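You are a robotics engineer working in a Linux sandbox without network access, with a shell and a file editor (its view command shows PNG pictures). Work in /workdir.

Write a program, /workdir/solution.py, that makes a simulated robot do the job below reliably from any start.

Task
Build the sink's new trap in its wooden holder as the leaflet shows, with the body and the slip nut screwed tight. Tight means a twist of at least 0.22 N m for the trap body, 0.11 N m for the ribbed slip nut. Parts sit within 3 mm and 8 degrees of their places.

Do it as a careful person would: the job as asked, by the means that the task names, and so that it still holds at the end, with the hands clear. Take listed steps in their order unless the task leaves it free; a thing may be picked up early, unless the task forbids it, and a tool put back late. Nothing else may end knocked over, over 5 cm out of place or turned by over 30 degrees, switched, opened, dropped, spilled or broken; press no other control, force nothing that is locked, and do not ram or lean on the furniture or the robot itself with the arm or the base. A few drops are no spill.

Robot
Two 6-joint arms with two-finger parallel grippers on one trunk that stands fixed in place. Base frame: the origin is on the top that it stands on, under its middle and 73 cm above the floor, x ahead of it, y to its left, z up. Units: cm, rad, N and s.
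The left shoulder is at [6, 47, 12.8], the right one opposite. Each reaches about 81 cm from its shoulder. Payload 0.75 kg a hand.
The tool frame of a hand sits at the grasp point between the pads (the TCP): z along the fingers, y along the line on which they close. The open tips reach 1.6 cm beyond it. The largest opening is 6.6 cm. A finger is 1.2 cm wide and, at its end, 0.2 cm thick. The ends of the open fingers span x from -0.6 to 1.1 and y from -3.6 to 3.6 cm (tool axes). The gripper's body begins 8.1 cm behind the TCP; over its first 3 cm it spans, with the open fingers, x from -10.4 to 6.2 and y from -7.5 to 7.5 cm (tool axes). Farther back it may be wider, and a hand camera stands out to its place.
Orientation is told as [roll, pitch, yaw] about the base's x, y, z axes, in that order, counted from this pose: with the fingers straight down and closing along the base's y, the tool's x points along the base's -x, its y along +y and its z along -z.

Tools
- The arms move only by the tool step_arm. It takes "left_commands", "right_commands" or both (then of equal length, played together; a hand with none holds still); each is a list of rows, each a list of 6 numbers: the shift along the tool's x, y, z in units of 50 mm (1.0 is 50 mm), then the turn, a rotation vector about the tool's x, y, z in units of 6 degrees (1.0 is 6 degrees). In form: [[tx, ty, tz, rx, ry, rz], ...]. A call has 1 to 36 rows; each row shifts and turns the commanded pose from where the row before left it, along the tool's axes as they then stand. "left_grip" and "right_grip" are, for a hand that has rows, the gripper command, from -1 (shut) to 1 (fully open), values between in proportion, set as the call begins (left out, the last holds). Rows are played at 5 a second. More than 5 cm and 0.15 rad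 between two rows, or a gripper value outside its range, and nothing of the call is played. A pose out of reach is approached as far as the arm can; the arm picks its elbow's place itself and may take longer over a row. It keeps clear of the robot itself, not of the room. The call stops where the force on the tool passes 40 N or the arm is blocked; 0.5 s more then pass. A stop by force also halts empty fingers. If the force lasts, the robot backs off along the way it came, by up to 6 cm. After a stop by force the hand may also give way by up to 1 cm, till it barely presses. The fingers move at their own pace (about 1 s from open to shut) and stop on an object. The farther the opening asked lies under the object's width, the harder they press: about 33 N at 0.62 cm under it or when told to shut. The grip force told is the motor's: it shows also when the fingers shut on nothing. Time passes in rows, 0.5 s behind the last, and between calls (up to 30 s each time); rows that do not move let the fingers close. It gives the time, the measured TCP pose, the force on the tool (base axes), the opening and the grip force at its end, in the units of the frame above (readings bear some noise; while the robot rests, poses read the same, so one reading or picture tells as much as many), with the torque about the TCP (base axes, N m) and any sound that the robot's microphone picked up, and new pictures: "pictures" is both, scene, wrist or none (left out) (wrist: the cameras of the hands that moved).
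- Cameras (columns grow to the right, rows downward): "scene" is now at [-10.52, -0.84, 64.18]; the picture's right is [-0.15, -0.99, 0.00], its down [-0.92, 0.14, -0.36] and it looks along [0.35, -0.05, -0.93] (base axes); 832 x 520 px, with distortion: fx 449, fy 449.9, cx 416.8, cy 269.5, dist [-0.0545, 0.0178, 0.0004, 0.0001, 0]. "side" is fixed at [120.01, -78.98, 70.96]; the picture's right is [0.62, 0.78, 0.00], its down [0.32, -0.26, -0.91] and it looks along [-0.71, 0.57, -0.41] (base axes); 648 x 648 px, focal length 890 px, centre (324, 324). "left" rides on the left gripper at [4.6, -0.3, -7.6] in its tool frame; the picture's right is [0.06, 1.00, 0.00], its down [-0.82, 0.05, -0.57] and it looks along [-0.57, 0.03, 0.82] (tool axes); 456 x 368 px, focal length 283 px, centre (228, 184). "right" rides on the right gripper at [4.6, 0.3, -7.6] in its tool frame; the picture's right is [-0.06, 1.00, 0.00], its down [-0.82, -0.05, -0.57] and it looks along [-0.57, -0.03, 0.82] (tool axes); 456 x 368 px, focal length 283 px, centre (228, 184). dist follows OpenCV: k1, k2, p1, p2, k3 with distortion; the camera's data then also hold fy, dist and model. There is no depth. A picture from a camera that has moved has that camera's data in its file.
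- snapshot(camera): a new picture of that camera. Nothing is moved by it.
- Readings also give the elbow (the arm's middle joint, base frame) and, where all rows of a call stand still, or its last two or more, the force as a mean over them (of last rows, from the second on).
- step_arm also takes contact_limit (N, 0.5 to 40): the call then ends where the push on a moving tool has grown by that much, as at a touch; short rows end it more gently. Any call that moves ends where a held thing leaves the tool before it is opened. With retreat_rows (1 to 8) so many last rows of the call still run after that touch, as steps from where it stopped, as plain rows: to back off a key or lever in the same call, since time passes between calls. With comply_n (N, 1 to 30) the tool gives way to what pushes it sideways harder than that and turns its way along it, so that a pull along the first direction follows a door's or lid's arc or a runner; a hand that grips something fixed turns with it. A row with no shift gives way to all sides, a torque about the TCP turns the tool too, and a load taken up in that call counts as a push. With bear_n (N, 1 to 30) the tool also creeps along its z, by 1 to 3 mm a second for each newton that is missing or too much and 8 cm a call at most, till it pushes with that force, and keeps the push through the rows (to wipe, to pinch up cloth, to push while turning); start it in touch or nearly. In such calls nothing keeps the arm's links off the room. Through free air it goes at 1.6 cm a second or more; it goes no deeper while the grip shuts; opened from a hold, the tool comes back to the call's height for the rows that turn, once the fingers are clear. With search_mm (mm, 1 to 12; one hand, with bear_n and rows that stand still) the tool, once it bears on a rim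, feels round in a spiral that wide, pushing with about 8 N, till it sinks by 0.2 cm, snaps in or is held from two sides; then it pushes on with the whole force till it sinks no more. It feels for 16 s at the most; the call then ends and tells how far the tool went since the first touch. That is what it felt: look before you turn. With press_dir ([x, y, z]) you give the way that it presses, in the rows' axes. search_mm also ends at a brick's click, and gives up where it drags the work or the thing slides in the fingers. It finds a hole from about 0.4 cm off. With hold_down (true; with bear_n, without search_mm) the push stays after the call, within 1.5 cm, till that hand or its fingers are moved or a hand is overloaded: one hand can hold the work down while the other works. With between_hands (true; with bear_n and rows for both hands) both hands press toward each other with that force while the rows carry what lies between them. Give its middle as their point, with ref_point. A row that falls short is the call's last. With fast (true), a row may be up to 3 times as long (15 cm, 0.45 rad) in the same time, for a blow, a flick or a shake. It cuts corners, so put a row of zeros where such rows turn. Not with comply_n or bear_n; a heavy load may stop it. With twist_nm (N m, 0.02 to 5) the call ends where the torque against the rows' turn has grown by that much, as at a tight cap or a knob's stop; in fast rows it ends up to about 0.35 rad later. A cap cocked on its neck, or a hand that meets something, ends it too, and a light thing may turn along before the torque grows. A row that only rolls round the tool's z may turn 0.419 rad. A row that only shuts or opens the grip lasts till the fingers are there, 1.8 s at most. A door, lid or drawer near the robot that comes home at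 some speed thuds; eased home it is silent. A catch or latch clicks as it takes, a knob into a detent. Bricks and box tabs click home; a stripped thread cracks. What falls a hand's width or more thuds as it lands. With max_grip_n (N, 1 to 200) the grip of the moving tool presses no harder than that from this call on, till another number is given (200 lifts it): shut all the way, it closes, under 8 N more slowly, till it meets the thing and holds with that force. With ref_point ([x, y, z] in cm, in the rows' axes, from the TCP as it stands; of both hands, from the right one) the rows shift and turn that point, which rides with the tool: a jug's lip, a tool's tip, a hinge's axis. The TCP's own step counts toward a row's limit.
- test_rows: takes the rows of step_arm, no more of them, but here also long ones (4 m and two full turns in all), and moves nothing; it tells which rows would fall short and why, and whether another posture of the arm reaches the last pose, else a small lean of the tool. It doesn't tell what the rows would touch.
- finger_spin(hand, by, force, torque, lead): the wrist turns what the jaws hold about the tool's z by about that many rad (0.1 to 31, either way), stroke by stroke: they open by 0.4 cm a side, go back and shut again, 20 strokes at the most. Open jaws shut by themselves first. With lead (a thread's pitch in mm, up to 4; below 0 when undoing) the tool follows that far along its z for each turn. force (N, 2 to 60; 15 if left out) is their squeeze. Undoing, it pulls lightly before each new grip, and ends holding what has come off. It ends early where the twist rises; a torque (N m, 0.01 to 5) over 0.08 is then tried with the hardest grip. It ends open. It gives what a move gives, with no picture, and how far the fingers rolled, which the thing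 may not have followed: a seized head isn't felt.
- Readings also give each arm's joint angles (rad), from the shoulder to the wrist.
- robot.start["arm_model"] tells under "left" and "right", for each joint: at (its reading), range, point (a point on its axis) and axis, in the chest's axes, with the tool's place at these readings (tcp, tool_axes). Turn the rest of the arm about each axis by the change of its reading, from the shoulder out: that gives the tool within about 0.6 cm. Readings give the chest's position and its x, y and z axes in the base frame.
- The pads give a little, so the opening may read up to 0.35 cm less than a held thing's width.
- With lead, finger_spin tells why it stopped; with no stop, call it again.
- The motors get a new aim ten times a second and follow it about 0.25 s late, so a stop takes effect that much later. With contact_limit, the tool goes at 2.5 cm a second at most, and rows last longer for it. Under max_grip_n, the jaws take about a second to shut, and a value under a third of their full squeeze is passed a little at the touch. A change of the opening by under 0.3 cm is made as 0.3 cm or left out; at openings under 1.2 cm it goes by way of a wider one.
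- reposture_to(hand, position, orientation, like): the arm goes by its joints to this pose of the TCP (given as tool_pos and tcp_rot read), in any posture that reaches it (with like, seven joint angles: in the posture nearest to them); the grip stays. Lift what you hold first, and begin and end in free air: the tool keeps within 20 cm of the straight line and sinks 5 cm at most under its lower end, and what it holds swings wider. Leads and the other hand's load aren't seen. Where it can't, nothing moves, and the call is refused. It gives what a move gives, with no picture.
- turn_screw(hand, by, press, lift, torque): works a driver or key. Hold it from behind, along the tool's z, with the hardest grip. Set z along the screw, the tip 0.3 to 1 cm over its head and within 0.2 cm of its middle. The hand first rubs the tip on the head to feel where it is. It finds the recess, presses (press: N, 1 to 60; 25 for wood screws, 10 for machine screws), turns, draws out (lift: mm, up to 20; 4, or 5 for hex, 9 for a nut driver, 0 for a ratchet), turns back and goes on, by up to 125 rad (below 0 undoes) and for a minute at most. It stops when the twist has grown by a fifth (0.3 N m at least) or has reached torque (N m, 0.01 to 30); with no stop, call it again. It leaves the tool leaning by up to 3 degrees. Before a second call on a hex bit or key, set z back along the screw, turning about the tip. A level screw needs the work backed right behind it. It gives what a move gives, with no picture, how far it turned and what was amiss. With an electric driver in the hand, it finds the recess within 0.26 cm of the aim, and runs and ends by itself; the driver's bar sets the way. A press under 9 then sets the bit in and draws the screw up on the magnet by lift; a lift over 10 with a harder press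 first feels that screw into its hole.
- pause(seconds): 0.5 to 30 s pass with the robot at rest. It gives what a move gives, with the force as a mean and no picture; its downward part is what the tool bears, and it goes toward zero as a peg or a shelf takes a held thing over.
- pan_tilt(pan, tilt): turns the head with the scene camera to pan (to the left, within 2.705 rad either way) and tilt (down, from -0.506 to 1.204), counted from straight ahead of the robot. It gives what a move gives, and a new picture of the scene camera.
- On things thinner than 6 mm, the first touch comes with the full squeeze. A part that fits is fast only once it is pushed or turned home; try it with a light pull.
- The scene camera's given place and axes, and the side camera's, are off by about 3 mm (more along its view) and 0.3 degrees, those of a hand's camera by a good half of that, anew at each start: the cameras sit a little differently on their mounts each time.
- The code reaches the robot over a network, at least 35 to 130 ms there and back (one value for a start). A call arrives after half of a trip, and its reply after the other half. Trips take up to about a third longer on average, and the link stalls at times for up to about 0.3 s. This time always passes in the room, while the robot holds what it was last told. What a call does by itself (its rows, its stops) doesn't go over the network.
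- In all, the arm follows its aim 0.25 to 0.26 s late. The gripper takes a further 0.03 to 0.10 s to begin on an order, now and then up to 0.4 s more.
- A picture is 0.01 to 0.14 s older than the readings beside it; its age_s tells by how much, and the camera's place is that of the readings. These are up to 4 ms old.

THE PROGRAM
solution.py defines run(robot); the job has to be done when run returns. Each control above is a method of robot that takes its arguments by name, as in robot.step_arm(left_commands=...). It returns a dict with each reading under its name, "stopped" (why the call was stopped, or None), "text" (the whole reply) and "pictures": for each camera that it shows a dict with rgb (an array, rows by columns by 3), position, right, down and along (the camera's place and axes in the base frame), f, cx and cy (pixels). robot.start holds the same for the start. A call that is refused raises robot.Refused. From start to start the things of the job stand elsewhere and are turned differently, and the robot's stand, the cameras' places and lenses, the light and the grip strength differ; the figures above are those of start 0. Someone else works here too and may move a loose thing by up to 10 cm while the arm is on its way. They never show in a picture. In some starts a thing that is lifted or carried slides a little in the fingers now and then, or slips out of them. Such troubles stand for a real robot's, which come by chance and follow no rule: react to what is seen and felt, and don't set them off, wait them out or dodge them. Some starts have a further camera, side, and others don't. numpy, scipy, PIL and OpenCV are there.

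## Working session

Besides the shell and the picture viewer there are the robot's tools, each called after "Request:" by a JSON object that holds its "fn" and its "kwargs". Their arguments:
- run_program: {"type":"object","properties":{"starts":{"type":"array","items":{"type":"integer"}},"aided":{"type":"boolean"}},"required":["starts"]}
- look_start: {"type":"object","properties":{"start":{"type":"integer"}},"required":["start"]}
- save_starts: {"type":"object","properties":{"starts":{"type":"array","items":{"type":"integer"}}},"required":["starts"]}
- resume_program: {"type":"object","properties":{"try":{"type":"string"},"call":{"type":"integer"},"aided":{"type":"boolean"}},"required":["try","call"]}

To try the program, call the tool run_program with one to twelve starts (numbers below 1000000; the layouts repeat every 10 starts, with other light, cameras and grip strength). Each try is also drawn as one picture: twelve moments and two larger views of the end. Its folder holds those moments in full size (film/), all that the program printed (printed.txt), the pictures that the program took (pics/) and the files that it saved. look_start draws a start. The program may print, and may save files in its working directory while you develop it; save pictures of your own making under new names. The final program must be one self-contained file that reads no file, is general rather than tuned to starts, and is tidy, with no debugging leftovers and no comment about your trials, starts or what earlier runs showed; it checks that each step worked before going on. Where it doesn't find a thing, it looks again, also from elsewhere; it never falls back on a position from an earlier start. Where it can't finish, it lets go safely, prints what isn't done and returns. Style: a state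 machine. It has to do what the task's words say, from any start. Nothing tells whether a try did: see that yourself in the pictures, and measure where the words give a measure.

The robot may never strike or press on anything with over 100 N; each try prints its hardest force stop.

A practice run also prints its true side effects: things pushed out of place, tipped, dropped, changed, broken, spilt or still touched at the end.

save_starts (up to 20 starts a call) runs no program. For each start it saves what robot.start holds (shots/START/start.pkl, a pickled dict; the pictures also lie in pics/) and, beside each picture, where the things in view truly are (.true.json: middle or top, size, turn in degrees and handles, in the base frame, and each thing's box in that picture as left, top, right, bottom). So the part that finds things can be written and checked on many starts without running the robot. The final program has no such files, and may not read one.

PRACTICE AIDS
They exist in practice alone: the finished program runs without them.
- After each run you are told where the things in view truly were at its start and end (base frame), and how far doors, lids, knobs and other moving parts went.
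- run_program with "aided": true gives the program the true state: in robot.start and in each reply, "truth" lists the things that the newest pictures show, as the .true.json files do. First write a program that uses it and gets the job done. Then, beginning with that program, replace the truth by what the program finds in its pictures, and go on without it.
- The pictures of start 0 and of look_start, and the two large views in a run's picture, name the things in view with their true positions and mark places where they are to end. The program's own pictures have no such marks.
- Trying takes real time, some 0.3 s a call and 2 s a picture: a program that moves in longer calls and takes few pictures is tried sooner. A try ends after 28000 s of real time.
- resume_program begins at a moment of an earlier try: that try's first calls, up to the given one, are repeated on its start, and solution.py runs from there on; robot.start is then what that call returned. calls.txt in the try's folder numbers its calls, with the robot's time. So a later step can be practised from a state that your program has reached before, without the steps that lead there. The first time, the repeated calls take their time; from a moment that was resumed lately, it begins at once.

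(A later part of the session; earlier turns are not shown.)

View /workdir/v/m.jpg

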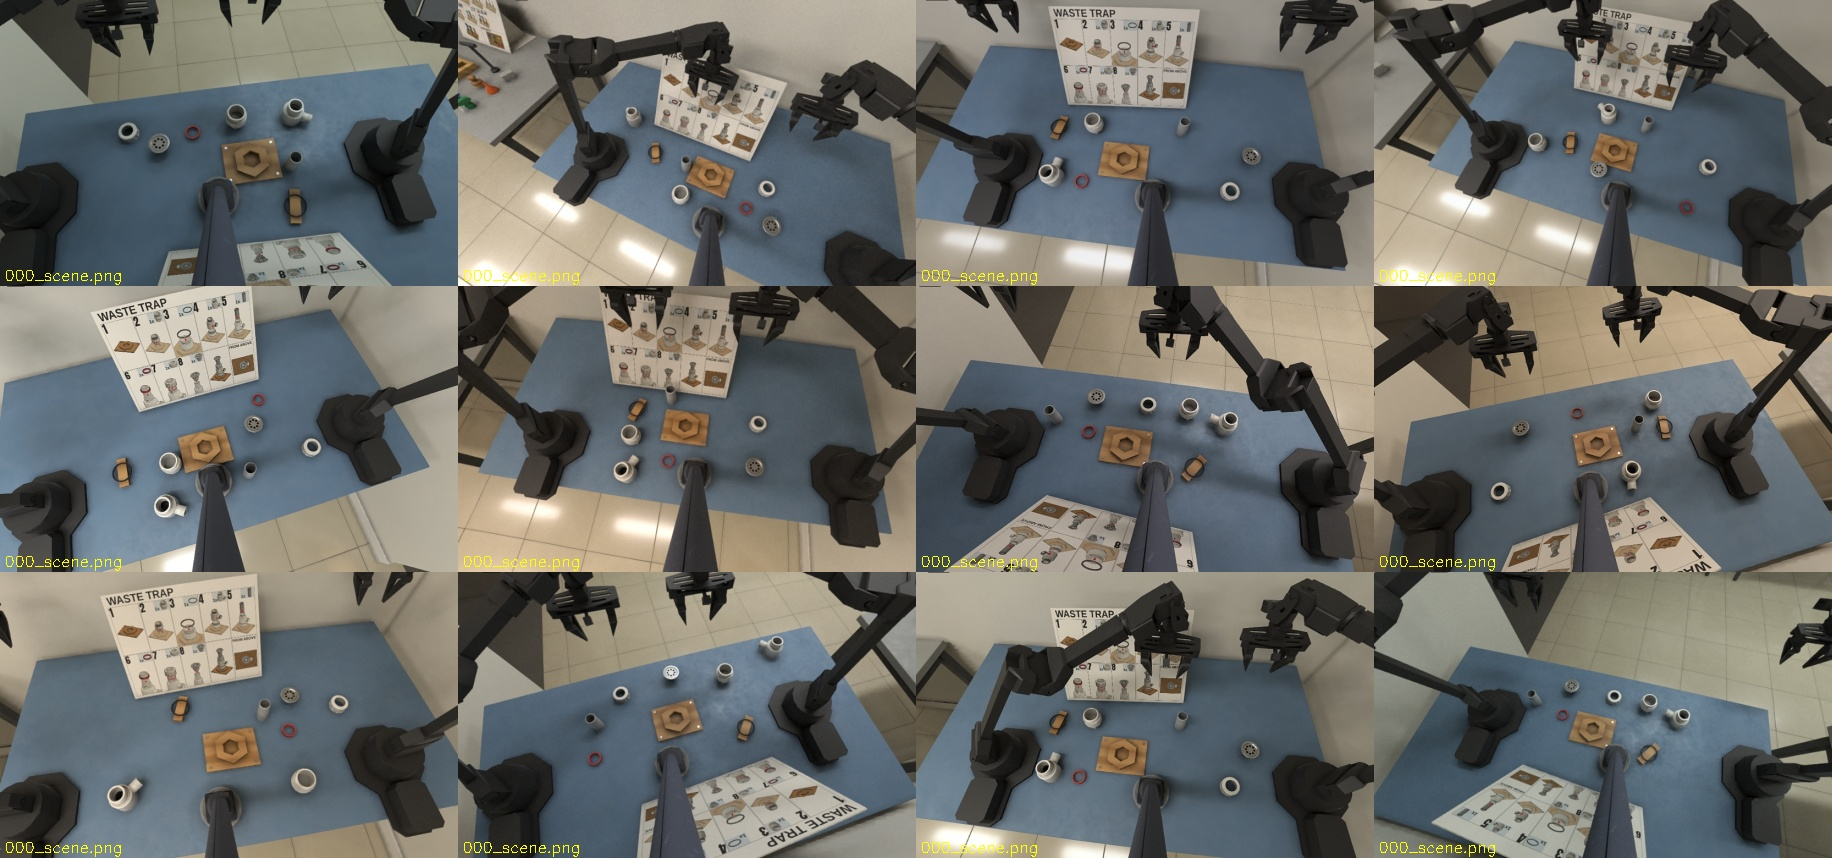

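```bash
cd /workdir/dev && ls && wc -l s*.py dev0.py dev1.py && cat s10_geom.py s20_parts.py
```

```text
a1.py
a2.py
a3.py
base0.py
c1.py
c2.py
c3.py
c4.py
c4b.py
c5.py
c6.py
c7.py
c8.py
c9.py
d1.py
d2.py
dev0.py
dev1.py
dim.json
dims.py
e1.py
e10.py
e11.py
e2.py
e3.py
e4.py
e5.py
e6.py
e7.py
e8.py
e9.py
ed.py
j1.py
j2.py
l1.py
last.sh
lib.py
mk.sh
mont.py
patch_seal.py
queue.txt
r1.py
r2.py
r3.py
resume.txt
s10_geom.py
s20_parts.py
s30_view.py
s35_fit.py
s40_hand.py
s50_scene.py
s60_bench.py
s70_plan.py
s80_job.py
shapes0.py
show.sh
stop.txt
t1.py
t2.py
t3.py
t4.py
tr.py
x0.py
x1.py
  241 s10_geom.py
  117 s20_parts.py
  123 s30_view.py
   92 s35_fit.py
  319 s40_hand.py
  113 s50_scene.py
  147 s60_bench.py
  150 s70_plan.py
  386 s80_job.py
   42 shapes0.py
   37 dev0.py
  105 dev1.py
 1872 total
import collections
import copy
import itertools
import math

import cv2
import numpy as np
from scipy.linalg import block_diag
from scipy.spatial import ConvexHull
from scipy.spatial.transform import Rotation

# ---------------------------------------------------------------- geometry
# Lengths are in cm, angles in rad; a pose is a 4 x 4 matrix.

UP = np.array([0.0, 0.0, 1.0])
FINGERS_DOWN = np.diag([-1.0, 1.0, -1.0])


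def pose(position=(0.0, 0.0, 0.0), axes=None):
    out = np.eye(4)
    out[:3, 3] = position
    if axes is not None:
        out[:3, :3] = axes
    return out


def turn(vector):
    return Rotation.from_rotvec(vector).as_matrix()


def turn_vector(axes):
    return Rotation.from_matrix(axes).as_rotvec()


def about_z(angle):
    return turn(UP * angle)


def inverse(frame):
    return pose(-frame[:3, :3].T @ frame[:3, 3], frame[:3, :3].T)


def carry(frame, points):
    return np.asarray(points, float) @ frame[:3, :3].T + frame[:3, 3]


def nudged(frame, twist):
    """The frame shifted by twist[:3] and turned about its own origin by twist[3:]."""
    return pose(frame[:3, 3] + twist[:3], turn(twist[3:]) @ frame[:3, :3])


def twist_between(first, second):
    return np.r_[second[:3, 3] - first[:3, 3], turn_vector(second[:3, :3] @ first[:3, :3].T)]


def wrap(angle, period=2 * math.pi):
    return (angle + period / 2) % period - period / 2


def norm(vector):
    return float(np.linalg.norm(vector))


def unit(vectors):
    return vectors / np.maximum(np.linalg.norm(vectors, axis=-1, keepdims=True), 1e-9)


def heading(frame):
    return math.atan2(frame[1, 0], frame[0, 0])


def lean(frame):
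    return math.acos(min(1.0, abs(frame[2, 2])))


def turn_onto(first, second):
    """The least rotation that lays one direction on another."""
    axis = np.cross(first, second)
    return turn(unit(axis) * math.atan2(norm(axis), float(first @ second)))


def lever(arm):
    """Turns a twist about one point into the twist about a point that lies this far from it."""
    out = np.eye(6)
    out[:3, 3:] = np.cross(np.eye(3), arm).T
    return out


def spread(level=0.0, height=0.0, tilt=0.0, yaw=0.0):
    """The covariance of a twist with these standard deviations."""
    return np.diag(np.array([level, level, height, tilt, tilt, yaw]) ** 2 + 1e-10)


def raised(frame, height):
    return pose(frame[:3, 3] + UP * height, frame[:3, :3])


def distance(planes, points):
    """How far points lie outside a convex block, given by its planes; below zero inside."""
    return (points @ planes[:, :-1].T + planes[:, -1]).max(-1)


def circle(count, start=0.0):
    angles = start + np.arange(count) * 2 * math.pi / count
    return np.c_[np.cos(angles), np.sin(angles), np.zeros(count)]


# ---------------------------------------------------------------- shapes
# A piece gives points on its edges with their tangents, and tells which points it hides from an eye.
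# Its bulk lies within its convex blocks, which are spanned by its corners.

SKIN = 0.03
ROOMY = 4.0


def planes_round(points):
    return np.unique(np.round(ConvexHull(points).equations, 5), axis=0)


class Round:
    """A turned piece about z: circular edges (r, z), outlined walls (r, z0, z1), tubes (r_in, r_out, z0, z1)."""

    def __init__(self, rims=(), walls=(), tubes=(), frame=None):
        self.rims, self.walls, self.tubes = rims, walls, tubes
        self.frame = np.eye(4) if frame is None else frame
        rings = [circle(12) * outer * 1.02 + UP * height
                 for _, outer, low, high in tubes for height in np.linspace(low, high, 2 + int((high - low) / 2.5))]
        self.corners = carry(self.frame, np.reshape(rings, (-1, 3)))
        self.blocks = [planes_round(self.corners)] if tubes else []

    def edges(self, eye, step):
        eye = carry(inverse(self.frame), eye)
        points, tangents = [np.zeros((0, 3))], [np.zeros((0, 3))]
        for radius, height in self.rims:
            out = circle(max(12, int(2 * math.pi * round(radius, 1) / step)))
            points.append(out * radius + UP * height)
            tangents.append(np.cross(UP, out))
        reach, bearing = math.hypot(eye[0], eye[1]), math.atan2(eye[1], eye[0])
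        for radius, low, high in self.walls:
            if reach > 1.15 * radius:
                count = max(2, int(round(high - low, 1) / step))
                heights = low + (high - low) * (np.arange(count) + 0.5) / count
                for side in (-1, 1):
                    foot = circle(1, bearing + side * math.acos(radius / reach)) * radius
                    points.append(foot + heights[:, None] * UP)
                    tangents.append(np.tile(UP, (count, 1)))
        return carry(self.frame, np.vstack(points)), np.vstack(tangents) @ self.frame[:3, :3].T

    def hides(self, points, eye):
        back = inverse(self.frame)
        points = carry(back, points)
        ray = carry(back, eye) - points
        rise = np.where(np.abs(ray[:, 2]) < 1e-6, 1e-6, ray[:, 2])
        nearest = -(points[:, :2] * ray[:, :2]).sum(1) / np.maximum((ray[:, :2] ** 2).sum(1), 1e-9)
        hidden = np.zeros(len(points), bool)

        def reach(share):
            return np.hypot(points[:, 0] + share * ray[:, 0], points[:, 1] + share * ray[:, 1])

        for inner, outer, low, high in self.tubes:
            a, b = (low + SKIN - points[:, 2]) / rise, (high - SKIN - points[:, 2]) / rise
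            first, last = np.maximum(np.minimum(a, b), 0.0), np.minimum(np.maximum(a, b), 1.0)
            hidden |= ((first < last) & (reach(np.clip(nearest, first, last)) < outer - SKIN)
                       & (np.maximum(reach(first), reach(last)) > inner + SKIN))
        return hidden


class Flat:
    """A piece with straight edges (pairs of points) and convex blocks (their corners)."""

    def __init__(self, lines=(), blocks=()):
        self.lines = [np.array(line, float) for line in lines]
        self.corners = np.vstack([np.zeros((0, 3))] + list(blocks))
        self.blocks = [planes_round(block) for block in blocks]

    def edges(self, eye, step):
        points, tangents = [np.zeros((0, 3))], [np.zeros((0, 3))]
        for first, last in self.lines:
            count = max(2, int(round(norm(last - first), 1) / step))
            points.append(first + (last - first) * ((np.arange(count) + 0.5) / count)[:, None])
            tangents.append(np.tile(unit(last - first), (count, 1)))
        return np.vstack(points), np.vstack(tangents)

    def hides(self, points, eye):
        hidden = np.zeros(len(points), bool)
        for planes in self.blocks:
            start = points @ planes[:, :3].T + planes[:, 3] + SKIN
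            slope = (eye - points) @ planes[:, :3].T
            share = -start / np.where(np.abs(slope) < 1e-9, 1e-9, slope)
            first = np.where(slope <= -1e-9, share, 0.0).max(1).clip(0.0)
            last = np.where(slope > -1e-9, share, 1.0).min(1).clip(None, 1.0)
            hidden |= first < last
        return hidden


def loop(corners):
    return [(corners[i], corners[(i + 1) % len(corners)]) for i in range(len(corners))]


def hexagon(across_flats, height, start=0.0):
    return circle(6, start) * across_flats / math.sqrt(3) + UP * height


def oblong(length, width, height):
    return np.array([(x * length / 2, y * width / 2, height) for x, y in ((1, 1), (-1, 1), (-1, -1), (1, -1))])


def prism(lower, upper):
    return Flat(loop(lower) + loop(upper) + list(zip(lower, upper)), [np.vstack([lower, upper])])


class Body:
    """A shape (a list of pieces) at a pose; doubt is the covariance of that pose, as a twist."""

    def __init__(self, name, pieces, frame, doubt=None):
        self.name, self.pieces, self.frame = name, pieces, frame
        self.doubt = spread() if doubt is None else doubt
        self.corners = np.vstack([piece.corners for piece in pieces])
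        self.radius = np.linalg.norm(self.corners, axis=1).max(initial=0.0)
        self.support, self.seen = 0.0, 0

    def edges(self, eye, step):
        eye = carry(inverse(self.frame), eye)
        found = [piece.edges(eye, step) for piece in self.pieces]
        return np.vstack([points for points, _ in found]), np.vstack([tangents for _, tangents in found])

    def hides(self, points, eye):
        back = inverse(self.frame)
        points, eye = carry(back, points), carry(back, eye)
        hidden = np.linalg.norm(np.cross(unit(points - eye), eye), axis=1) < self.radius
        if hidden.any():
            hidden[hidden] = np.any([piece.hides(points[hidden], eye) for piece in self.pieces], axis=0)
        return hidden

    def clearance(self, points):
        """How far the nearest of these points is from it, about."""
        points = carry(inverse(self.frame), points)
        points = points[np.linalg.norm(points, axis=1) < self.radius + ROOMY]
        return min(distance(planes, points).min(initial=ROOMY) for piece in self.pieces for planes in piece.blocks)


# ---------------------------------------------------------------- the things


def cup_shape():
    lower, upper = hexagon(4.0, 0.1, math.pi / 6), hexagon(4.0, 1.55, math.pi / 6)
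    return [Round(rims=[(2.09, 6.0), (2.46, 6.0), (2.9, 4.6), (2.9, 2.38)], walls=[(2.9, 2.38, 4.6)],
                  tubes=[(2.09, 2.46, 4.5, 6.0), (2.09, 2.9, 2.38, 4.6), (0, 2.55, 2.0, 2.48), (0, 2.2, 1.55, 2.1)]),
            Flat(loop(lower) + list(zip(lower, upper)), [np.vstack([lower, upper])])]


def seal_shape():
    return [Round(rims=[(2.48, 0.33), (2.91, 0.33), (2.48, 0.07), (2.91, 0.07)], tubes=[(2.48, 2.91, 0.07, 0.33)])]


def body_shape():
    return [Round(rims=[(1.65, 6.8), (2.06, 6.8), (2.9, 4.31), (2.9, 0.0), (2.59, 4.63)], walls=[(2.9, 0.0, 4.31)],
                  tubes=[(1.65, 2.06, 4.31, 6.8), (1.3, 2.9, 0.0, 4.31), (1.3, 2.59, 0.0, 4.63)]),
            Round(rims=[(1.3, 5.4)], walls=[(1.3, 2.9, 5.4)], tubes=[(0, 1.3, 2.0, 5.4)],
                  frame=pose((0, 0, 2.72), turn([0, math.pi / 2, 0])))]


def pipe_shape():
    return [Round(rims=[(1.33, 7.5), (1.6, 7.5), (1.54, 0.0)], walls=[(1.6, 0.2, 7.5)],
                  tubes=[(1.33, 1.6, 0.2, 7.5), (1.23, 1.54, 0.0, 1.0)])]


def washer_shape():
    return [Round(rims=[(1.68, 0.8), (2.03, 0.8), (2.02, 0.0), (1.68, 0.0)], tubes=[(1.68, 2.02, 0.0, 0.8)])]


def nut_shape():
    return [Round(rims=[(1.65, 2.4), (2.415, 2.4), (2.6, 2.16), (2.6, 0.0)], walls=[(2.6, 0.0, 2.16)],
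                  tubes=[(1.65, 2.415, 0.0, 2.4), (1.7, 2.57, 0.0, 2.16)])]


def fitting_shape():
    return [Round(rims=[(2.735, 3.89), (2.0, 3.71), (1.27, 0.0), (1.87, 1.55)], walls=[(1.27, 0.0, 1.55), (1.87, 1.55, 2.9)],
                  tubes=[(0, 1.27, 0.0, 1.65), (0, 1.87, 1.55, 3.6), (0, 2.3, 3.25, 3.6), (0, 2.735, 3.6, 3.71)])]


def holder_shape():
    start = math.pi / 2
    foot, top = hexagon(8.41, 0.56, start), hexagon(8.41, 2.02, start)
    floor, throat, mouth = hexagon(4.14, 0.56, start), hexagon(4.14, 1.78, start), hexagon(4.48, 2.02, start)
    under, plate = oblong(14.92, 11.44, 0.0), oblong(14.92, 11.44, 0.56)
    rings = (foot, top, floor, throat, mouth)
    sides = [np.array([ring[j] for ring in rings for j in (i, (i + 1) % 6)]) for i in range(6)]
    lines = [line for ring in rings + (under, plate) for line in loop(ring)]
    screws = [Round(rims=[(0.45, 0.6)], frame=pose(spot)) for spot in oblong(12.58, 9.1, 0.0)]
    return [Flat(lines, [np.vstack([under, plate])] + sides)] + screws


def leaflet_shape():
    """It leans back along x from its bottom edge."""
    return [Flat(blocks=[[(x, y, z) for x, z in ((0, 0), (19.3, 0), (13.5, 26.5), (19.3, 26.5)) for y in (-21, 21)]])]


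def post(foot, top, radius):
    return np.vstack([circle(10) * radius + end for end in (foot, top)])


def finger_shape(opening):
    """Both fingers in the tool's frame, a little too fat, with the edges that the hand's camera sees."""
    lines, blocks = [], []
    for side in (-1, 1):
        pad = opening / 2
        lines += [[(0.756, side * pad, 1.6), (-0.05, side * pad, 1.6)],
                  [(-0.15, side * pad, 1.6), (-0.677, side * pad, -1.5)],
                  [(0.856, side * (pad + 0.15), 1.6), (1.298, side * (pad + 1.577), -1.0)]]
        blocks.append([(x, side * (pad + y), z) for z, xs, ys in ((1.7, (-0.25, 0.96), (-0.08, 0.35)),
                                                                  (-5.0, (-1.4, 2.1), (-0.08, 4.0)))
                       for x in xs for y in ys])
    return Flat(lines), Flat(blocks=blocks)


PAD = np.array([0.3, 0.0, 1.2])


def hand_points(opening):
    """Points all over the hand, in the tool's frame."""
    fingers = [(x * (1 + 0.16 * back) + 0.35, side * (opening / 2 + y * (0.3 + 0.5 * min(back, 7.0))), 1.6 - back)
               for back in np.arange(0.0, 9.0, 1.2) for x in (-0.55, 0.55) for y in (0, 1) for side in (-1, 1)]
    x, y = (grid.ravel() for grid in np.meshgrid(np.linspace(-10.4, 6.2, 9), np.linspace(-7.5, 7.5, 9)))
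    cross = (np.abs(y) < 4) | (np.abs(x) < 3)
    body = [np.c_[x, y, np.full(len(x), -back)][cross] for back in (7.5, 11.0, 15.0)]
    return np.vstack([fingers] + body + [circle(10) * 4.5 - UP * back for back in (19.0, 23.0)])


SHAPES = {"holder": holder_shape(), "rest": [prism(oblong(2.75, 8.47, 0.0), oblong(2.75, 8.47, 1.2))],
          "cup": cup_shape(), "seal": seal_shape(), "body": body_shape(), "pipe": pipe_shape(),
          "washer": washer_shape(), "nut": nut_shape(), "fitting": fitting_shape(),
          "leaflet": leaflet_shape(),
          "pole": [Flat(blocks=[post((0, 0, 0), (0, 0, 4), 5.2), post((0, 0, 4), (-0.5, 0, 11), 3.8),
                                post((-0.8, 0, 11), (-13.5, 0, 50), 2.0)])],
          "arm foot": [Flat(blocks=[post((0, 0, 0), (0, 0, 1.5), 11.0), post((0, 0, 0), (0, 0, 16), 6.5),
                                    post((-11, 0, 0), (-11, 0, 5), 7.0)])]}

# grip: the tool's height over the part's foot; width and force: of that grip; on: the part that guides it.
# The foot's height over the table: mouth where it meets that part, lands where it comes to rest, home at the end.
# twist: what tight means, in N m; least: the share of its edges that a true sighting finds at the least.
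Part = collections.namedtuple("Part", "colour height grip width force on mouth lands home twist least")
PARTS = {"cup": Part("pale", 6.0, 6.0, 5.6, 200, "holder", 2.02, 0.56, 0.56, 0.0, 0.5),
         "seal": Part("dark", 0.4, 1.45, 0.3, 200, "cup", 6.75, 6.6, 5.16, 0.0, 0.45),
         "body": Part("pale", 6.8, 6.8, 4.0, 200, "cup", 6.56, 6.25, 5.6, 0.22, 0.5),
         "pipe": Part("pale", 7.5, 6.5, 3.05, 200, "body", 12.4, 10.2, 10.2, 0.0, 0.45),
         "washer": Part("red", 0.8, 1.75, 4.0, 5, "pipe", 17.7, 12.4, 12.4, 0.0, 0.42),
         "nut": Part("pale", 2.4, 2.2, 5.0, 200, "pipe", 17.7, 12.1, 11.17, 0.11, 0.48),
         "fitting": Part("pale", 3.9, 4.15, 5.3, 200, "pipe", 17.7, 16.1, 16.1, 0.0, 0.45)}
THREAD_LEAD = 0.29
SEAL_WALL = 2.65
REST_HEIGHT = 1.2


def sighted(body):
    return body.support >= (PARTS[body.name].least if body.name in PARTS else 0.45)
```

```bash
cd /workdir/dev && cat s30_view.py s35_fit.py
```

```text
# ---------------------------------------------------------------- pictures


class View:
    """A picture with its camera; frame holds the picture's right, down and along as columns.

    doubt is the covariance of that frame, and riders are bodies, in the camera's frame, that block its sight.
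    """

    def __init__(self, picture):
        left, _, right = np.linalg.svd(np.array([picture["right"], picture["down"], picture["along"]], float).T)
        self.frame = pose(picture["position"], left @ right)
        self.focal = np.array([picture["f"], picture.get("fy", picture["f"])])
        self.centre = np.array([picture["cx"], picture["cy"]]) - 0.5
        self.dist = np.array(picture.get("dist", np.zeros(5)), float)
        self.rgb = np.asarray(picture["rgb"], np.float32)
        self.size = np.array(self.rgb.shape[1::-1])
        self.smooth = cv2.GaussianBlur(self.rgb, (0, 0), 0.6)
        self.light = cv2.GaussianBlur(255 * (self.rgb / 255) ** 2.2, (0, 0), 0.6)
        self.slopes = None
        self.doubt = spread()
        self.riders = []

    @property
    def eye(self):
        return self.frame[:3, 3]

    def project(self, points):
        local = (points - self.eye) @ self.frame[:3, :3]
        flat = (local[..., :2] / np.maximum(local[..., 2:], 1e-3)).clip(-1.6, 1.6)
        if self.dist.any():
            k1, k2, p1, p2, k3 = self.dist
            x, y = flat[..., 0], flat[..., 1]
            rr = x * x + y * y
            gain = 1 + rr * (k1 + rr * (k2 + rr * k3))
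            flat = np.stack([x * gain + 2 * p1 * x * y + p2 * (rr + 2 * x * x),
                             y * gain + p1 * (rr + 2 * y * y) + 2 * p2 * x * y], -1)
        return flat * self.focal + self.centre

    def shows(self, points, border=3.0):
        pixels = self.project(points)
        return (((points - self.eye) @ self.frame[:3, 2] > 1.0)
                & (pixels > border).all(-1) & (pixels < self.size - 1 - border).all(-1))

    def sees(self, points, bodies=()):
        """Which of these points are in the picture and hidden neither by the bodies nor by the riders."""
        seen = self.shows(points)
        for body in bodies:
            if seen.any():
                seen[seen] = ~body.hides(points[seen], self.eye)
        for rider in self.riders:
            if seen.any():
                seen[seen] = ~rider.hides(carry(inverse(self.frame), points[seen]), np.zeros(3))
        return seen

    def on_level(self, pixels, height):
        """Where the rays through these pixels meet a level plane."""
        matrix = np.array([[self.focal[0], 0, self.centre[0]], [0, self.focal[1], self.centre[1]], [0, 0, 1]])
        flat = cv2.undistortPoints(np.asarray(pixels, np.float64).reshape(-1, 1, 2), matrix, self.dist)[:, 0]
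        rays = np.c_[flat, np.ones(len(flat))] @ self.frame[:3, :3].T
        return self.eye + rays * ((height - self.eye[2]) / np.minimum(rays[:, 2], -1e-3))[:, None]

    @staticmethod
    def sample(image, pixels):
        spots = pixels.reshape(-1, 2).astype(np.float32)
        padded = np.zeros((-(-max(len(spots), 1) // 1024) * 1024, 2), np.float32)
        padded[:len(spots)] = spots
        values = cv2.remap(image, padded.reshape(-1, 1024, 2), None, cv2.INTER_LINEAR, borderMode=cv2.BORDER_REPLICATE)
        return values.reshape((-1,) + image.shape[2:])[:len(spots)].reshape(pixels.shape[:-1] + image.shape[2:])

    def slope_field(self):
        """Edge strength (0 to 1) times the cosine and sine of twice the edge normal's angle, a little spread."""
        if self.slopes is None:
            dx = cv2.Sobel(self.smooth, cv2.CV_32F, 1, 0) / 8
            dy = cv2.Sobel(self.smooth, cv2.CV_32F, 0, 1) / 8
            field = np.dstack([(dx * dx - dy * dy).sum(2), 2 * (dx * dy).sum(2)])
            power = np.linalg.norm(field, axis=2, keepdims=True)
            self.slopes = cv2.GaussianBlur(field / (power + 50.0), (0, 0), 0.8)
        return self.slopes

    def outline(self, body, others=(), spacing=4.0):
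        """The body's edge points in sight: points and tangents in its own frame."""
        step = spacing * norm(body.frame[:3, 3] + 2 * body.frame[:3, 2] - self.eye) / self.focal[0]
        points, tangents = body.edges(self.eye, step)
        world = carry(body.frame, points)
        along = tangents @ body.frame[:3, :3].T
        keep = self.sees(world, [body] + [other for other in others if other is not body])
        keep &= np.abs((unit(world - self.eye) * along).sum(1)) < 0.96
        return points[keep], tangents[keep]

    def trace(self, frame, points, tangents):
        """Pixels and picture normals of edge points given in a body's frame."""
        pixels = self.project(carry(frame, points))
        along = unit(self.project(carry(frame, points + 0.01 * tangents)) - pixels)
        return pixels, np.stack([along[..., 1], -along[..., 0]], -1)

    def match(self, pixels, normals):
        """How well edges of these directions lie at these pixels, as a mean over the last but one axis."""
        field = self.sample(self.slope_field(), pixels)
        fit = (field[..., 0] * (normals[..., 0] ** 2 - normals[..., 1] ** 2)
               + field[..., 1] * 2 * normals[..., 0] * normals[..., 1])
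        return (fit * ((pixels > 0) & (pixels < self.size - 1)).all(-1)).mean(-1)

    def find_edges(self, pixels, normals, reach):
        """For each pixel the offset along its normal to the likeliest edge, and that edge's weight."""
        offsets = np.arange(-reach - 1.5, reach + 1.75, 0.5)
        along = np.stack([-normals[:, 1], normals[:, 0]], -1)
        spots = pixels[:, None] + offsets[None, :, None] * normals[:, None]
        rows = [self.sample(self.light, spots + side * along[:, None]) for side in (-1.2, 0.0, 1.2)]
        profile = sum(rows) / 3
        across = np.linalg.norm(profile[:, 4:] - profile[:, :-4], axis=2) / 2
        sideways = np.linalg.norm(rows[2] - rows[0], axis=2)[:, 2:-2] / 2.4
        before, here, after = across[:, :-2], across[:, 1:-1], across[:, 2:]
        places = offsets[3:-3] + 0.25 * (after - before) / np.maximum(2 * here - before - after, 1e-3)
        gain = 2.2 * ((profile[:, 3:-3].mean(2) + 1.0) / 255) ** 0.545
        strength = here / gain
        weights = strength ** 2 / (strength ** 2 + 25.0)
        weights *= (here >= before) & (here > after) & (strength > 2.0) & (sideways[:, 1:-1] < 0.5 * here + gain)
        best = np.argmax(weights * np.exp(-0.5 * (places.clip(-99, 99) / (0.6 * reach)) ** 2), axis=1)
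        index = np.arange(len(pixels))
        return np.where(weights[index, best] > 0, places[index, best], 0.0), weights[index, best]


class Fit:
    """Moves a camera and some bodies, each within its doubt, till the bodies' edges lie on the picture's."""

    EDGE_NOISE = 0.8

    def __init__(self, view, bodies, others=()):
        self.view, self.others = view, list(bodies) + list(others)
        self.bodies = []
        for body in bodies:
            body.support, body.seen = 0.0, len(view.outline(body, self.others)[0])
            if body.seen >= 8:
                self.bodies.append(body)
        self.movers = [view] + self.bodies
        self.origins = [mover.frame for mover in self.movers]
        self.root = np.linalg.cholesky(block_diag(*[mover.doubt for mover in self.movers]))
        self.state = np.zeros(len(self.root))
        self.information = np.eye(len(self.root))

    def place(self, state):
        self.state = state
        for mover, origin, twist in zip(self.movers, self.origins, (self.root @ state).reshape(-1, 6)):
            mover.frame = nudged(origin, twist)

    def edges(self, spacing):
        """Pixels and normals of all edges in sight, how the pixels go with the state, and whose they are."""
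        view, found = self.view, []
        for index, body in enumerate(self.bodies, 1):
            points, tangents = view.outline(body, self.others, spacing)
            pixels, normals = view.trace(body.frame, points, tangents)
            world = carry(body.frame, points)
            flow = np.stack([view.project(world + 1e-3 * axis) - pixels for axis in np.eye(3)], -1) * 1e3
            slopes = np.zeros((len(points), 2, len(self.root)))
            slopes[..., :6] = -np.concatenate([flow, np.cross((world - view.eye)[:, None], flow)], -1)
            slopes[..., 6 * index:6 * index + 6] = np.concatenate(
                [flow, np.cross((world - body.frame[:3, 3])[:, None], flow)], -1)
            found.append((pixels, normals, slopes @ self.root, np.full(len(points), index)))
        return [np.concatenate(column) for column in zip(*found)]

    def search(self, ways=3, most=40000):
        """Tries a grid along the ways in which the edges are most in doubt; returns the best match."""
        if not self.bodies:
            return 0.0
        pixels, normals, slopes, _ = self.edges(7.0)
        if len(pixels) < 4:
            return 0.0
        across = (slopes * normals[..., None]).sum(1)
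        _, sizes, ways_of = np.linalg.svd(across / math.sqrt(len(pixels)), full_matrices=False)
        sizes, ways_of = sizes[:ways], ways_of[:ways]
        counts = np.floor(3 * sizes / 1.1)
        counts = np.floor(counts / max(1.0, (np.prod(2 * counts + 1) / most) ** (1 / ways)))
        axes = [np.linspace(-3, 3, int(2 * count + 1)) if count else [0.0] for count in counts]
        grid = np.array(list(itertools.product(*axes)))
        flows = (slopes @ ways_of.T).transpose(2, 0, 1).astype(np.float32)
        scores = np.concatenate([self.view.match(pixels + np.tensordot(part, flows, 1), normals)
                                 for part in np.array_split(grid, 1 + len(grid) * len(pixels) // 500000)])
        self.place(self.state + grid[np.argmax(scores - 0.003 * (grid ** 2).sum(1))] @ ways_of)
        return float(scores.max())

    def refine(self, reaches=(4.0, 3.0, 2.0, 1.5, 1.5)):
        for reach in reaches if self.bodies else ():
            pixels, normals, slopes, owners = self.edges(4.0)
            if len(pixels) < 4:
                return
            offsets, strengths = self.view.find_edges(pixels, normals, reach)
            across = (slopes * normals[..., None]).sum(1)
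            step = np.zeros(len(self.state))
            for _ in range(4):
                misses = offsets - across @ step
                weights = strengths / (1 + (misses / (0.3 * reach)) ** 2) ** 2 / self.EDGE_NOISE ** 2
                self.information = across.T @ (across * weights[:, None]) + np.eye(len(step))
                step = np.linalg.solve(self.information, across.T @ (weights * offsets) - self.state)
            self.place(self.state + step)
            found = (strengths > 0) & (np.abs(offsets - across @ step) < 0.7)
            for index, body in enumerate(self.bodies, 1):
                body.seen = int((owners == index).sum())
                body.support = float(found[owners == index].sum()) / max(body.seen, 1)

    def solve(self):
        """Returns the share of the edges that were found."""
        self.search()
        self.refine()
        return sum(body.support * body.seen for body in self.bodies) / max(1, sum(body.seen for body in self.bodies))

    def keep(self):
        doubt = self.root @ np.linalg.solve(self.information, self.root.T)
        for index, mover in enumerate(self.movers):
            mover.doubt = doubt[6 * index:6 * index + 6, 6 * index:6 * index + 6] + spread()

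    def undo(self):
        self.place(np.zeros(len(self.state)))
```

```bash
cd /workdir/dev && cat s40_hand.py
```

```text
# ---------------------------------------------------------------- the hands

FULL_OPENING = 6.6
STILL = [0.0] * 6
TURN_WEIGHT = np.array([1.0, 1.0, 1.0, 20.0, 20.0, 20.0])


class Arm:
    """The joint chain of one arm."""

    def __init__(self, start, side):
        model = start["arm_model"][side]
        chest = pose(start["chest position"], np.array(start["chest axes"], float).T)
        self.used = [index for index, axis in enumerate(model["axis"]) if norm(axis) > 0.5]
        self.axes = unit(np.array(model["axis"], float)[self.used] @ chest[:3, :3].T)
        self.points = carry(chest, np.array(model["point"], float)[self.used])
        self.zero = np.array(model["at"], float)[self.used]
        self.tool = chest @ pose(model["tcp"], np.array(model["tool_axes"], float).T)
        self.shoulder = self.points[1]
        self.length = norm(self.points[2] - self.points[1]) + norm(self.points[4] - self.points[2])
        self.wrist_to_tool = norm(self.tool[:3, 3] - self.points[4])

    def forward(self, joints):
        """The tool's pose, and its twist for a turn of each joint."""
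        frame, axes, points = np.eye(4), [], []
        for axis, point, angle in zip(self.axes, self.points, joints - self.zero):
            axes.append(frame[:3, :3] @ axis)
            points.append(carry(frame, point))
            rotation = turn(axis * angle)
            frame = frame @ pose(point - rotation @ point, rotation)
        frame = frame @ self.tool
        return frame, np.hstack([np.cross(axes, frame[:3, 3] - points), axes]).T

    def joints_for(self, target):
        joints = self.zero.copy()
        joints[0] += self.axes[0, 2] * wrap(self.bearing(target[:3, 3]) - self.bearing(self.tool[:3, 3]))
        joints[5] += np.sign(self.axes[5, 2]) * (self.roll(target) - self.roll(self.tool))
        for _ in range(30):
            frame, slopes = self.forward(joints)
            slopes, miss = slopes * TURN_WEIGHT[:, None], twist_between(frame, target) * TURN_WEIGHT
            if norm(miss) < 2e-3:
                break
            step = np.linalg.solve(slopes.T @ slopes + 0.5 * np.eye(6), slopes.T @ miss)
            joints += step / max(1.0, 2.5 * np.abs(step).max())
        return joints

    def bent(self, tool, joints, change):
        """Where the tool, which stands at these joint angles, comes to by a change of them."""
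        return tool @ inverse(self.forward(joints)[0]) @ self.forward(joints + change)[0]

    def bearing(self, position):
        return math.atan2(position[1] - self.shoulder[1], position[0] - self.shoulder[0])

    def roll(self, frame):
        """How far the hand is turned from pointing away from the shoulder."""
        return wrap(heading(frame) + math.pi - self.bearing(frame[:3, 3]))

    def upright(self, position, roll):
        return pose(position, about_z(self.bearing(position) + roll) @ FINGERS_DOWN)

    def spare_reach(self, tool):
        return self.length - norm(tool[:3, 3] - tool[:3, 2] * self.wrist_to_tool - self.shoulder)

    def between(self, first, last, shares):
        """Poses on the straight way between two, with the wrist rolling the way that its joint allows."""
        rolls = self.roll(first), self.roll(last)
        leans = [turn_vector(self.upright(end[:3, 3], roll)[:3, :3].T @ end[:3, :3])
                 for end, roll in zip((first, last), rolls)]
        return [self.upright(first[:3, 3] * (1 - share) + last[:3, 3] * share, rolls[0] * (1 - share) + rolls[1] * share)
                @ pose(axes=turn(leans[0] * (1 - share) + leans[1] * share)) for share in shares]


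class Hand:
    """A hand, with a running estimate of where it truly is.

    The estimate's state: an offset for each joint, a shift of the whole arm, and a twist that holds only near here.
    """

    NEAR_HERE = spread(0.13, 0.13, 0.005, 0.005)
    SLACK = np.array([0.0035, 0.0, 0.005, 0.0, 0.0, 0.0])
    FRICTION = np.array([0.004, 0.0, 0.008, 0.003, 0.002, 0.003])

    def __init__(self, robot, side):
        self.robot, self.side, self.arm = robot, side, Arm(robot.start, side)
        self.error = np.zeros(15)
        self.doubt = block_diag(np.eye(6) * 0.035 ** 2, np.diag([0.3, 0.3, 0.15]) ** 2, self.NEAR_HERE)
        self.held, self.reading, self.calibrated = None, None, False
        self.taken_up, self.droop = np.zeros(6), np.array([0.0, 0.012, -0.008, 0.0, 0.0, 0.0])
        self.read(robot.start)
        self.aim = self.reading
        self.camera = View(robot.start["pictures"][side])
        self.mount = inverse(self.reading) @ self.camera.frame
        self.free_push = [0.0]

    def read(self, reply):
        side, before = self.side, self.reading
        self.reading = pose(reply[side + "_tool_pos"],
                            Rotation.from_euler("xyz", reply[side + "_tcp_rot"]).as_matrix() @ FINGERS_DOWN)
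        self.joints = np.array(reply[side + "_joint angles"], float)[self.arm.used]
        self.opening = reply[side + "_width"]
        self.push, self.twist = reply[side + "_wrist_force"][2], reply[side + "_ft_torque"][2]
        if before is not None:
            moved = twist_between(before, self.reading)
            lasting = np.r_[np.ones(9), np.full(6, math.exp(-(norm(moved[:3]) + 5 * norm(moved[3:])) / 60))]
            self.error *= lasting
            self.doubt *= np.outer(lasting, lasting)
            self.doubt[9:, 9:] += (1 - lasting[-1] ** 2) * self.NEAR_HERE
        return reply

    def extra(self):
        return self.error[9:] + np.r_[self.error[6:9], 0, 0, 0]

    @property
    def pose(self):
        return nudged(self.arm.bent(self.reading, self.joints, self.error[:6]), self.extra())

    def reading_for(self, target):
        """What the readings are to tell when the tool truly is at the target."""
        target = nudged(target, -self.extra())
        return self.arm.bent(target, self.arm.joints_for(target), -self.error[:6])

    # ---- seeing

    def picture(self):
        """A new view from the hand's camera, in the tool's frame."""
        view = View(self.robot.snapshot(camera=self.side)["pictures"][self.side])
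        view.frame = self.mount
        return view

    def fingers(self):
        return Body("fingers", [finger_shape(self.opening)[1]], np.eye(4))

    def find_mount(self):
        """Tells from the open, empty fingers where the camera sits."""
        view = self.picture()
        view.doubt = spread(0.18, 0.18)
        if Fit(view, [Body("fingers", [finger_shape(self.opening)[0]], np.eye(4))]).solve() < 0.6:
            return False
        self.mount = view.frame
        return True

    def carry_view(self, view, tool):
        """Puts a view of the hand's camera into the room, for this pose of the tool."""
        view.riders = [Body(body.name, body.pieces, inverse(self.mount) @ body.frame)
                       for body in (self.fingers(), self.held) if body]
        view.frame = tool @ self.mount
        return view

    def set_in_room(self, view):
        """Moves a view from the tool's frame to the room's, and returns how its pose goes with the state."""
        tool = self.pose
        self.carry_view(view, tool)
        slopes = np.hstack([self.arm.forward(self.joints + self.error[:6])[1], np.eye(6, 3), np.eye(6)])
        slopes = lever(view.eye - tool[:3, 3]) @ slopes
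        view.doubt = slopes @ self.doubt @ slopes.T + spread(0.01, 0.01, 0.0005, 0.0005)
        return slopes

    def learn(self, view, slopes, prior):
        """Takes over what a fit has found of the camera's pose."""
        gain = self.doubt @ slopes.T @ np.linalg.inv(prior)
        self.doubt -= gain @ (prior - view.doubt) @ gain.T
        self.doubt = (self.doubt + self.doubt.T) / 2
        for _ in range(3):
            self.error += gain @ twist_between(self.pose @ self.mount, view.frame)

    # ---- moving

    def can_go(self, *targets):
        """Asks the robot whether it would get through these poses."""
        aims = [self.aim]
        for target in targets:
            aims += self.arm.between(aims[-1], self.reading_for(target), np.linspace(0.2, 1, 5))
        reply = self.robot.test_rows(**{self.side + "_commands": self.rows_through(aims[1:])})
        return not reply.get(self.side + " hand would fall short")

    def call(self, rows, opening=None, **options):
        if opening is not None:
            options[self.side + "_grip"] = min(1.0, 2 * opening / FULL_OPENING - 1)
        reply = self.read(self.robot.step_arm(**{self.side + "_commands": rows}, **options))
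        if reply["stopped"]:
            self.aim = self.reading
        return reply

    def open(self, opening=FULL_OPENING):
        self.call([STILL] * 4, opening, max_grip_n=200)

    def shut(self, force):
        self.call([STILL] * 6, 0.0, max_grip_n=force)

    def rows_through(self, aims):
        steps = [inverse(before) @ after for before, after in zip([self.aim] + aims, aims)]
        return [np.r_[step[:3, 3] / 5, turn_vector(step[:3, :3]) / math.radians(6)].tolist() for step in steps]

    def play(self, aims, **options):
        """Goes through these commanded poses; returns why it was stopped, if it was."""
        for first in range(0, len(aims), 36):
            part = aims[first:first + 36]
            rows = self.rows_through(part)
            steps = [twist_between(before, after) for before, after in zip([self.aim] + part, part)]
            self.aim = part[-1]
            stopped = self.call(rows, **options)["stopped"]
            for step in steps[-8:]:
                self.taken_up = np.clip(self.taken_up + self.joint_step(step), -self.SLACK, self.SLACK)
            if stopped:
                return stopped
        return None

    def way(self, first, last, pace):
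        """Commanded poses from one to another, easing in and out, at most pace cm apart."""
        coarse = self.arm.between(first, last, np.linspace(0, 1, 9))
        turning = max(norm(twist_between(a, b)[3:]) for a, b in zip(coarse, coarse[1:])) * 8
        count = max(1, math.ceil(1.8 * max(norm(last[:3, 3] - first[:3, 3]) / pace, turning / 0.13)))
        shares = np.arange(1, count + 1) / count
        return self.arm.between(first, last, shares - 0.125 * np.sin(2 * math.pi * shares))

    def lag(self, tool, senses):
        """How far the joints stay behind their command, under the arm's weight and when going these ways."""
        lags = self.droop + self.FRICTION * senses
        lags[1] += norm((tool[:3, 3] - self.arm.shoulder)[:2]) * (0.00024 * senses[1] - 0.0006)
        return lags

    def move(self, *targets, pace=4.5):
        """Takes the tool truly through these poses, with the command ahead of the joints by their lag."""
        tools = [self.reading]
        for target in targets:
            tools += self.way(tools[-1], self.reading_for(target), pace)
        joints = [self.arm.joints_for(tool) for tool in tools]
        senses, aims = np.zeros(6), [self.aim]
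        for tool, before, after in zip(tools[1:], joints, joints[1:]):
            senses = np.clip(senses + (after - before) / 0.002, -1, 1)
            aim = self.arm.bent(tool, after, self.lag(tool, senses))
            step = twist_between(aims[-1], aim)
            count = math.ceil(max(norm(step[:3]) / 4.9, norm(step[3:]) / 0.148, 0.1))
            aims += [nudged(aims[-1], step * row / count) for row in range(1, count + 1)]
        stopped = self.play(aims[1:] + aims[-1:])
        if not stopped:
            self.droop += 0.7 * np.clip(joints[-1] - self.arm.joints_for(self.reading), -0.015, 0.015)
        return stopped

    def joint_step(self, twist):
        slopes = self.arm.forward(self.joints + self.error[:6])[1] * TURN_WEIGHT[:, None]
        return np.linalg.solve(slopes.T @ slopes + 0.05 * np.eye(6), slopes.T @ (twist * TURN_WEIGHT))

    def shift(self, twist, pace=0.35, **options):
        """Moves the tool by a small twist; a joint that has to reverse gets its slack on top."""
        step = self.joint_step(np.asarray(twist, float))
        step += np.where(np.abs(step) > 0.001, self.SLACK * np.sign(step) - self.taken_up, 0.0)
        return self.play(self.way(self.aim, self.arm.bent(self.aim, self.arm.joints_for(self.aim), step), pace), **options)

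    def miss(self, target):
        """The shift that is left to the target, taken at the held part's foot if there is one."""
        foot = self.held.frame if self.held else np.eye(4)
        return (target @ foot - self.pose @ foot)[:3, 3]

    def sink(self, target, step, turning=False):
        """One step down that also puts the tool sideways right. The wrist's joints are too coarse for fine turns."""
        twist = twist_between(self.pose, target)
        if not turning and norm(twist[3:]) < 0.03:
            twist = np.r_[self.miss(target), 0.0, 0.0, 0.0]
        return self.shift(np.r_[0.75 * twist[:2], -step, 0.75 * twist[3:]])

    def extra_push(self):
        """How much harder the hand is pushed up than in a free descent."""
        return self.push - float(np.median(self.free_push[-5:]))

    def lower_to(self, target, within=0.06):
        """Comes straight down to the target in shrinking steps, so that no joint has to reverse on the way.

        Returns whether the way was free.
        """
        for count in range(12):
            miss = self.miss(target)
            left, lined_up = -miss[2], norm(miss[:2]) < within
            if left < (0.12 if lined_up else -0.1):
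                break
            step = 0.6 * left if left > 0.6 or not lined_up else left
            if self.sink(target, min(2.0, max(0.1, step)), turning=left > 0.8) or count and self.extra_push() > 7:
                return False
            self.free_push.append(self.push)
        return True

    def land(self, target, ledges=()):
        """Feels its way down the target's axis till it meets something; returns how high over the target that is.

        It takes short steps at the target and at the heights of the ledges.
        """
        above = -self.miss(target)[2]
        while above > -0.45:
            step = 0.25 if min(abs(above - ledge - 0.1) for ledge in (0.0, *ledges)) < 0.7 else 0.55
            aim = pose(target[:3, 3] + self.axis_of(target) * max(0.0, above - step), target[:3, :3])
            stopped = self.shift([0, 0, -0.15, 0, 0, 0]) if self.extra_push() > 2.5 else self.sink(aim, step)
            before, above = above, -self.miss(target)[2]
            if stopped or self.extra_push() > (4.5 if before - above < 0.08 else 9.0):
                break
            if self.extra_push() < 1.5:
                self.free_push.append(self.push)
        return above

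    def axis_of(self, tool):
        """The held part's axis, upward, for this pose of the tool."""
        return (tool @ self.held.frame)[:3, 2] if self.held else UP

    def rise(self, height):
        return self.move(raised(self.pose, height), pace=2.5)

    def spin(self, angle):
        """Rolls the free hand fast, clockwise as seen from above."""
        count = max(1, math.ceil(abs(angle) / 0.4))
        return self.play([self.aim @ pose(axes=about_z(angle * row / count)) for row in range(1, count + 1)])

    def roll_by(self, angle, sideways=(0.0, 0.0), down=0.0, speed=0.14, **options):
        """Rolls the hand clockwise, seen from above, at so many rad a row."""
        count = max(1, math.ceil(abs(angle) / speed))
        joints = self.arm.joints_for(self.aim)
        step = self.joint_step(np.r_[sideways, -down, 0.0, 0.0, 0.0])
        step[5] -= angle * np.sign(self.arm.axes[5, 2])
        return self.play([self.arm.bent(self.aim, joints, step * row / count) for row in range(1, count + 1)], **options)
```

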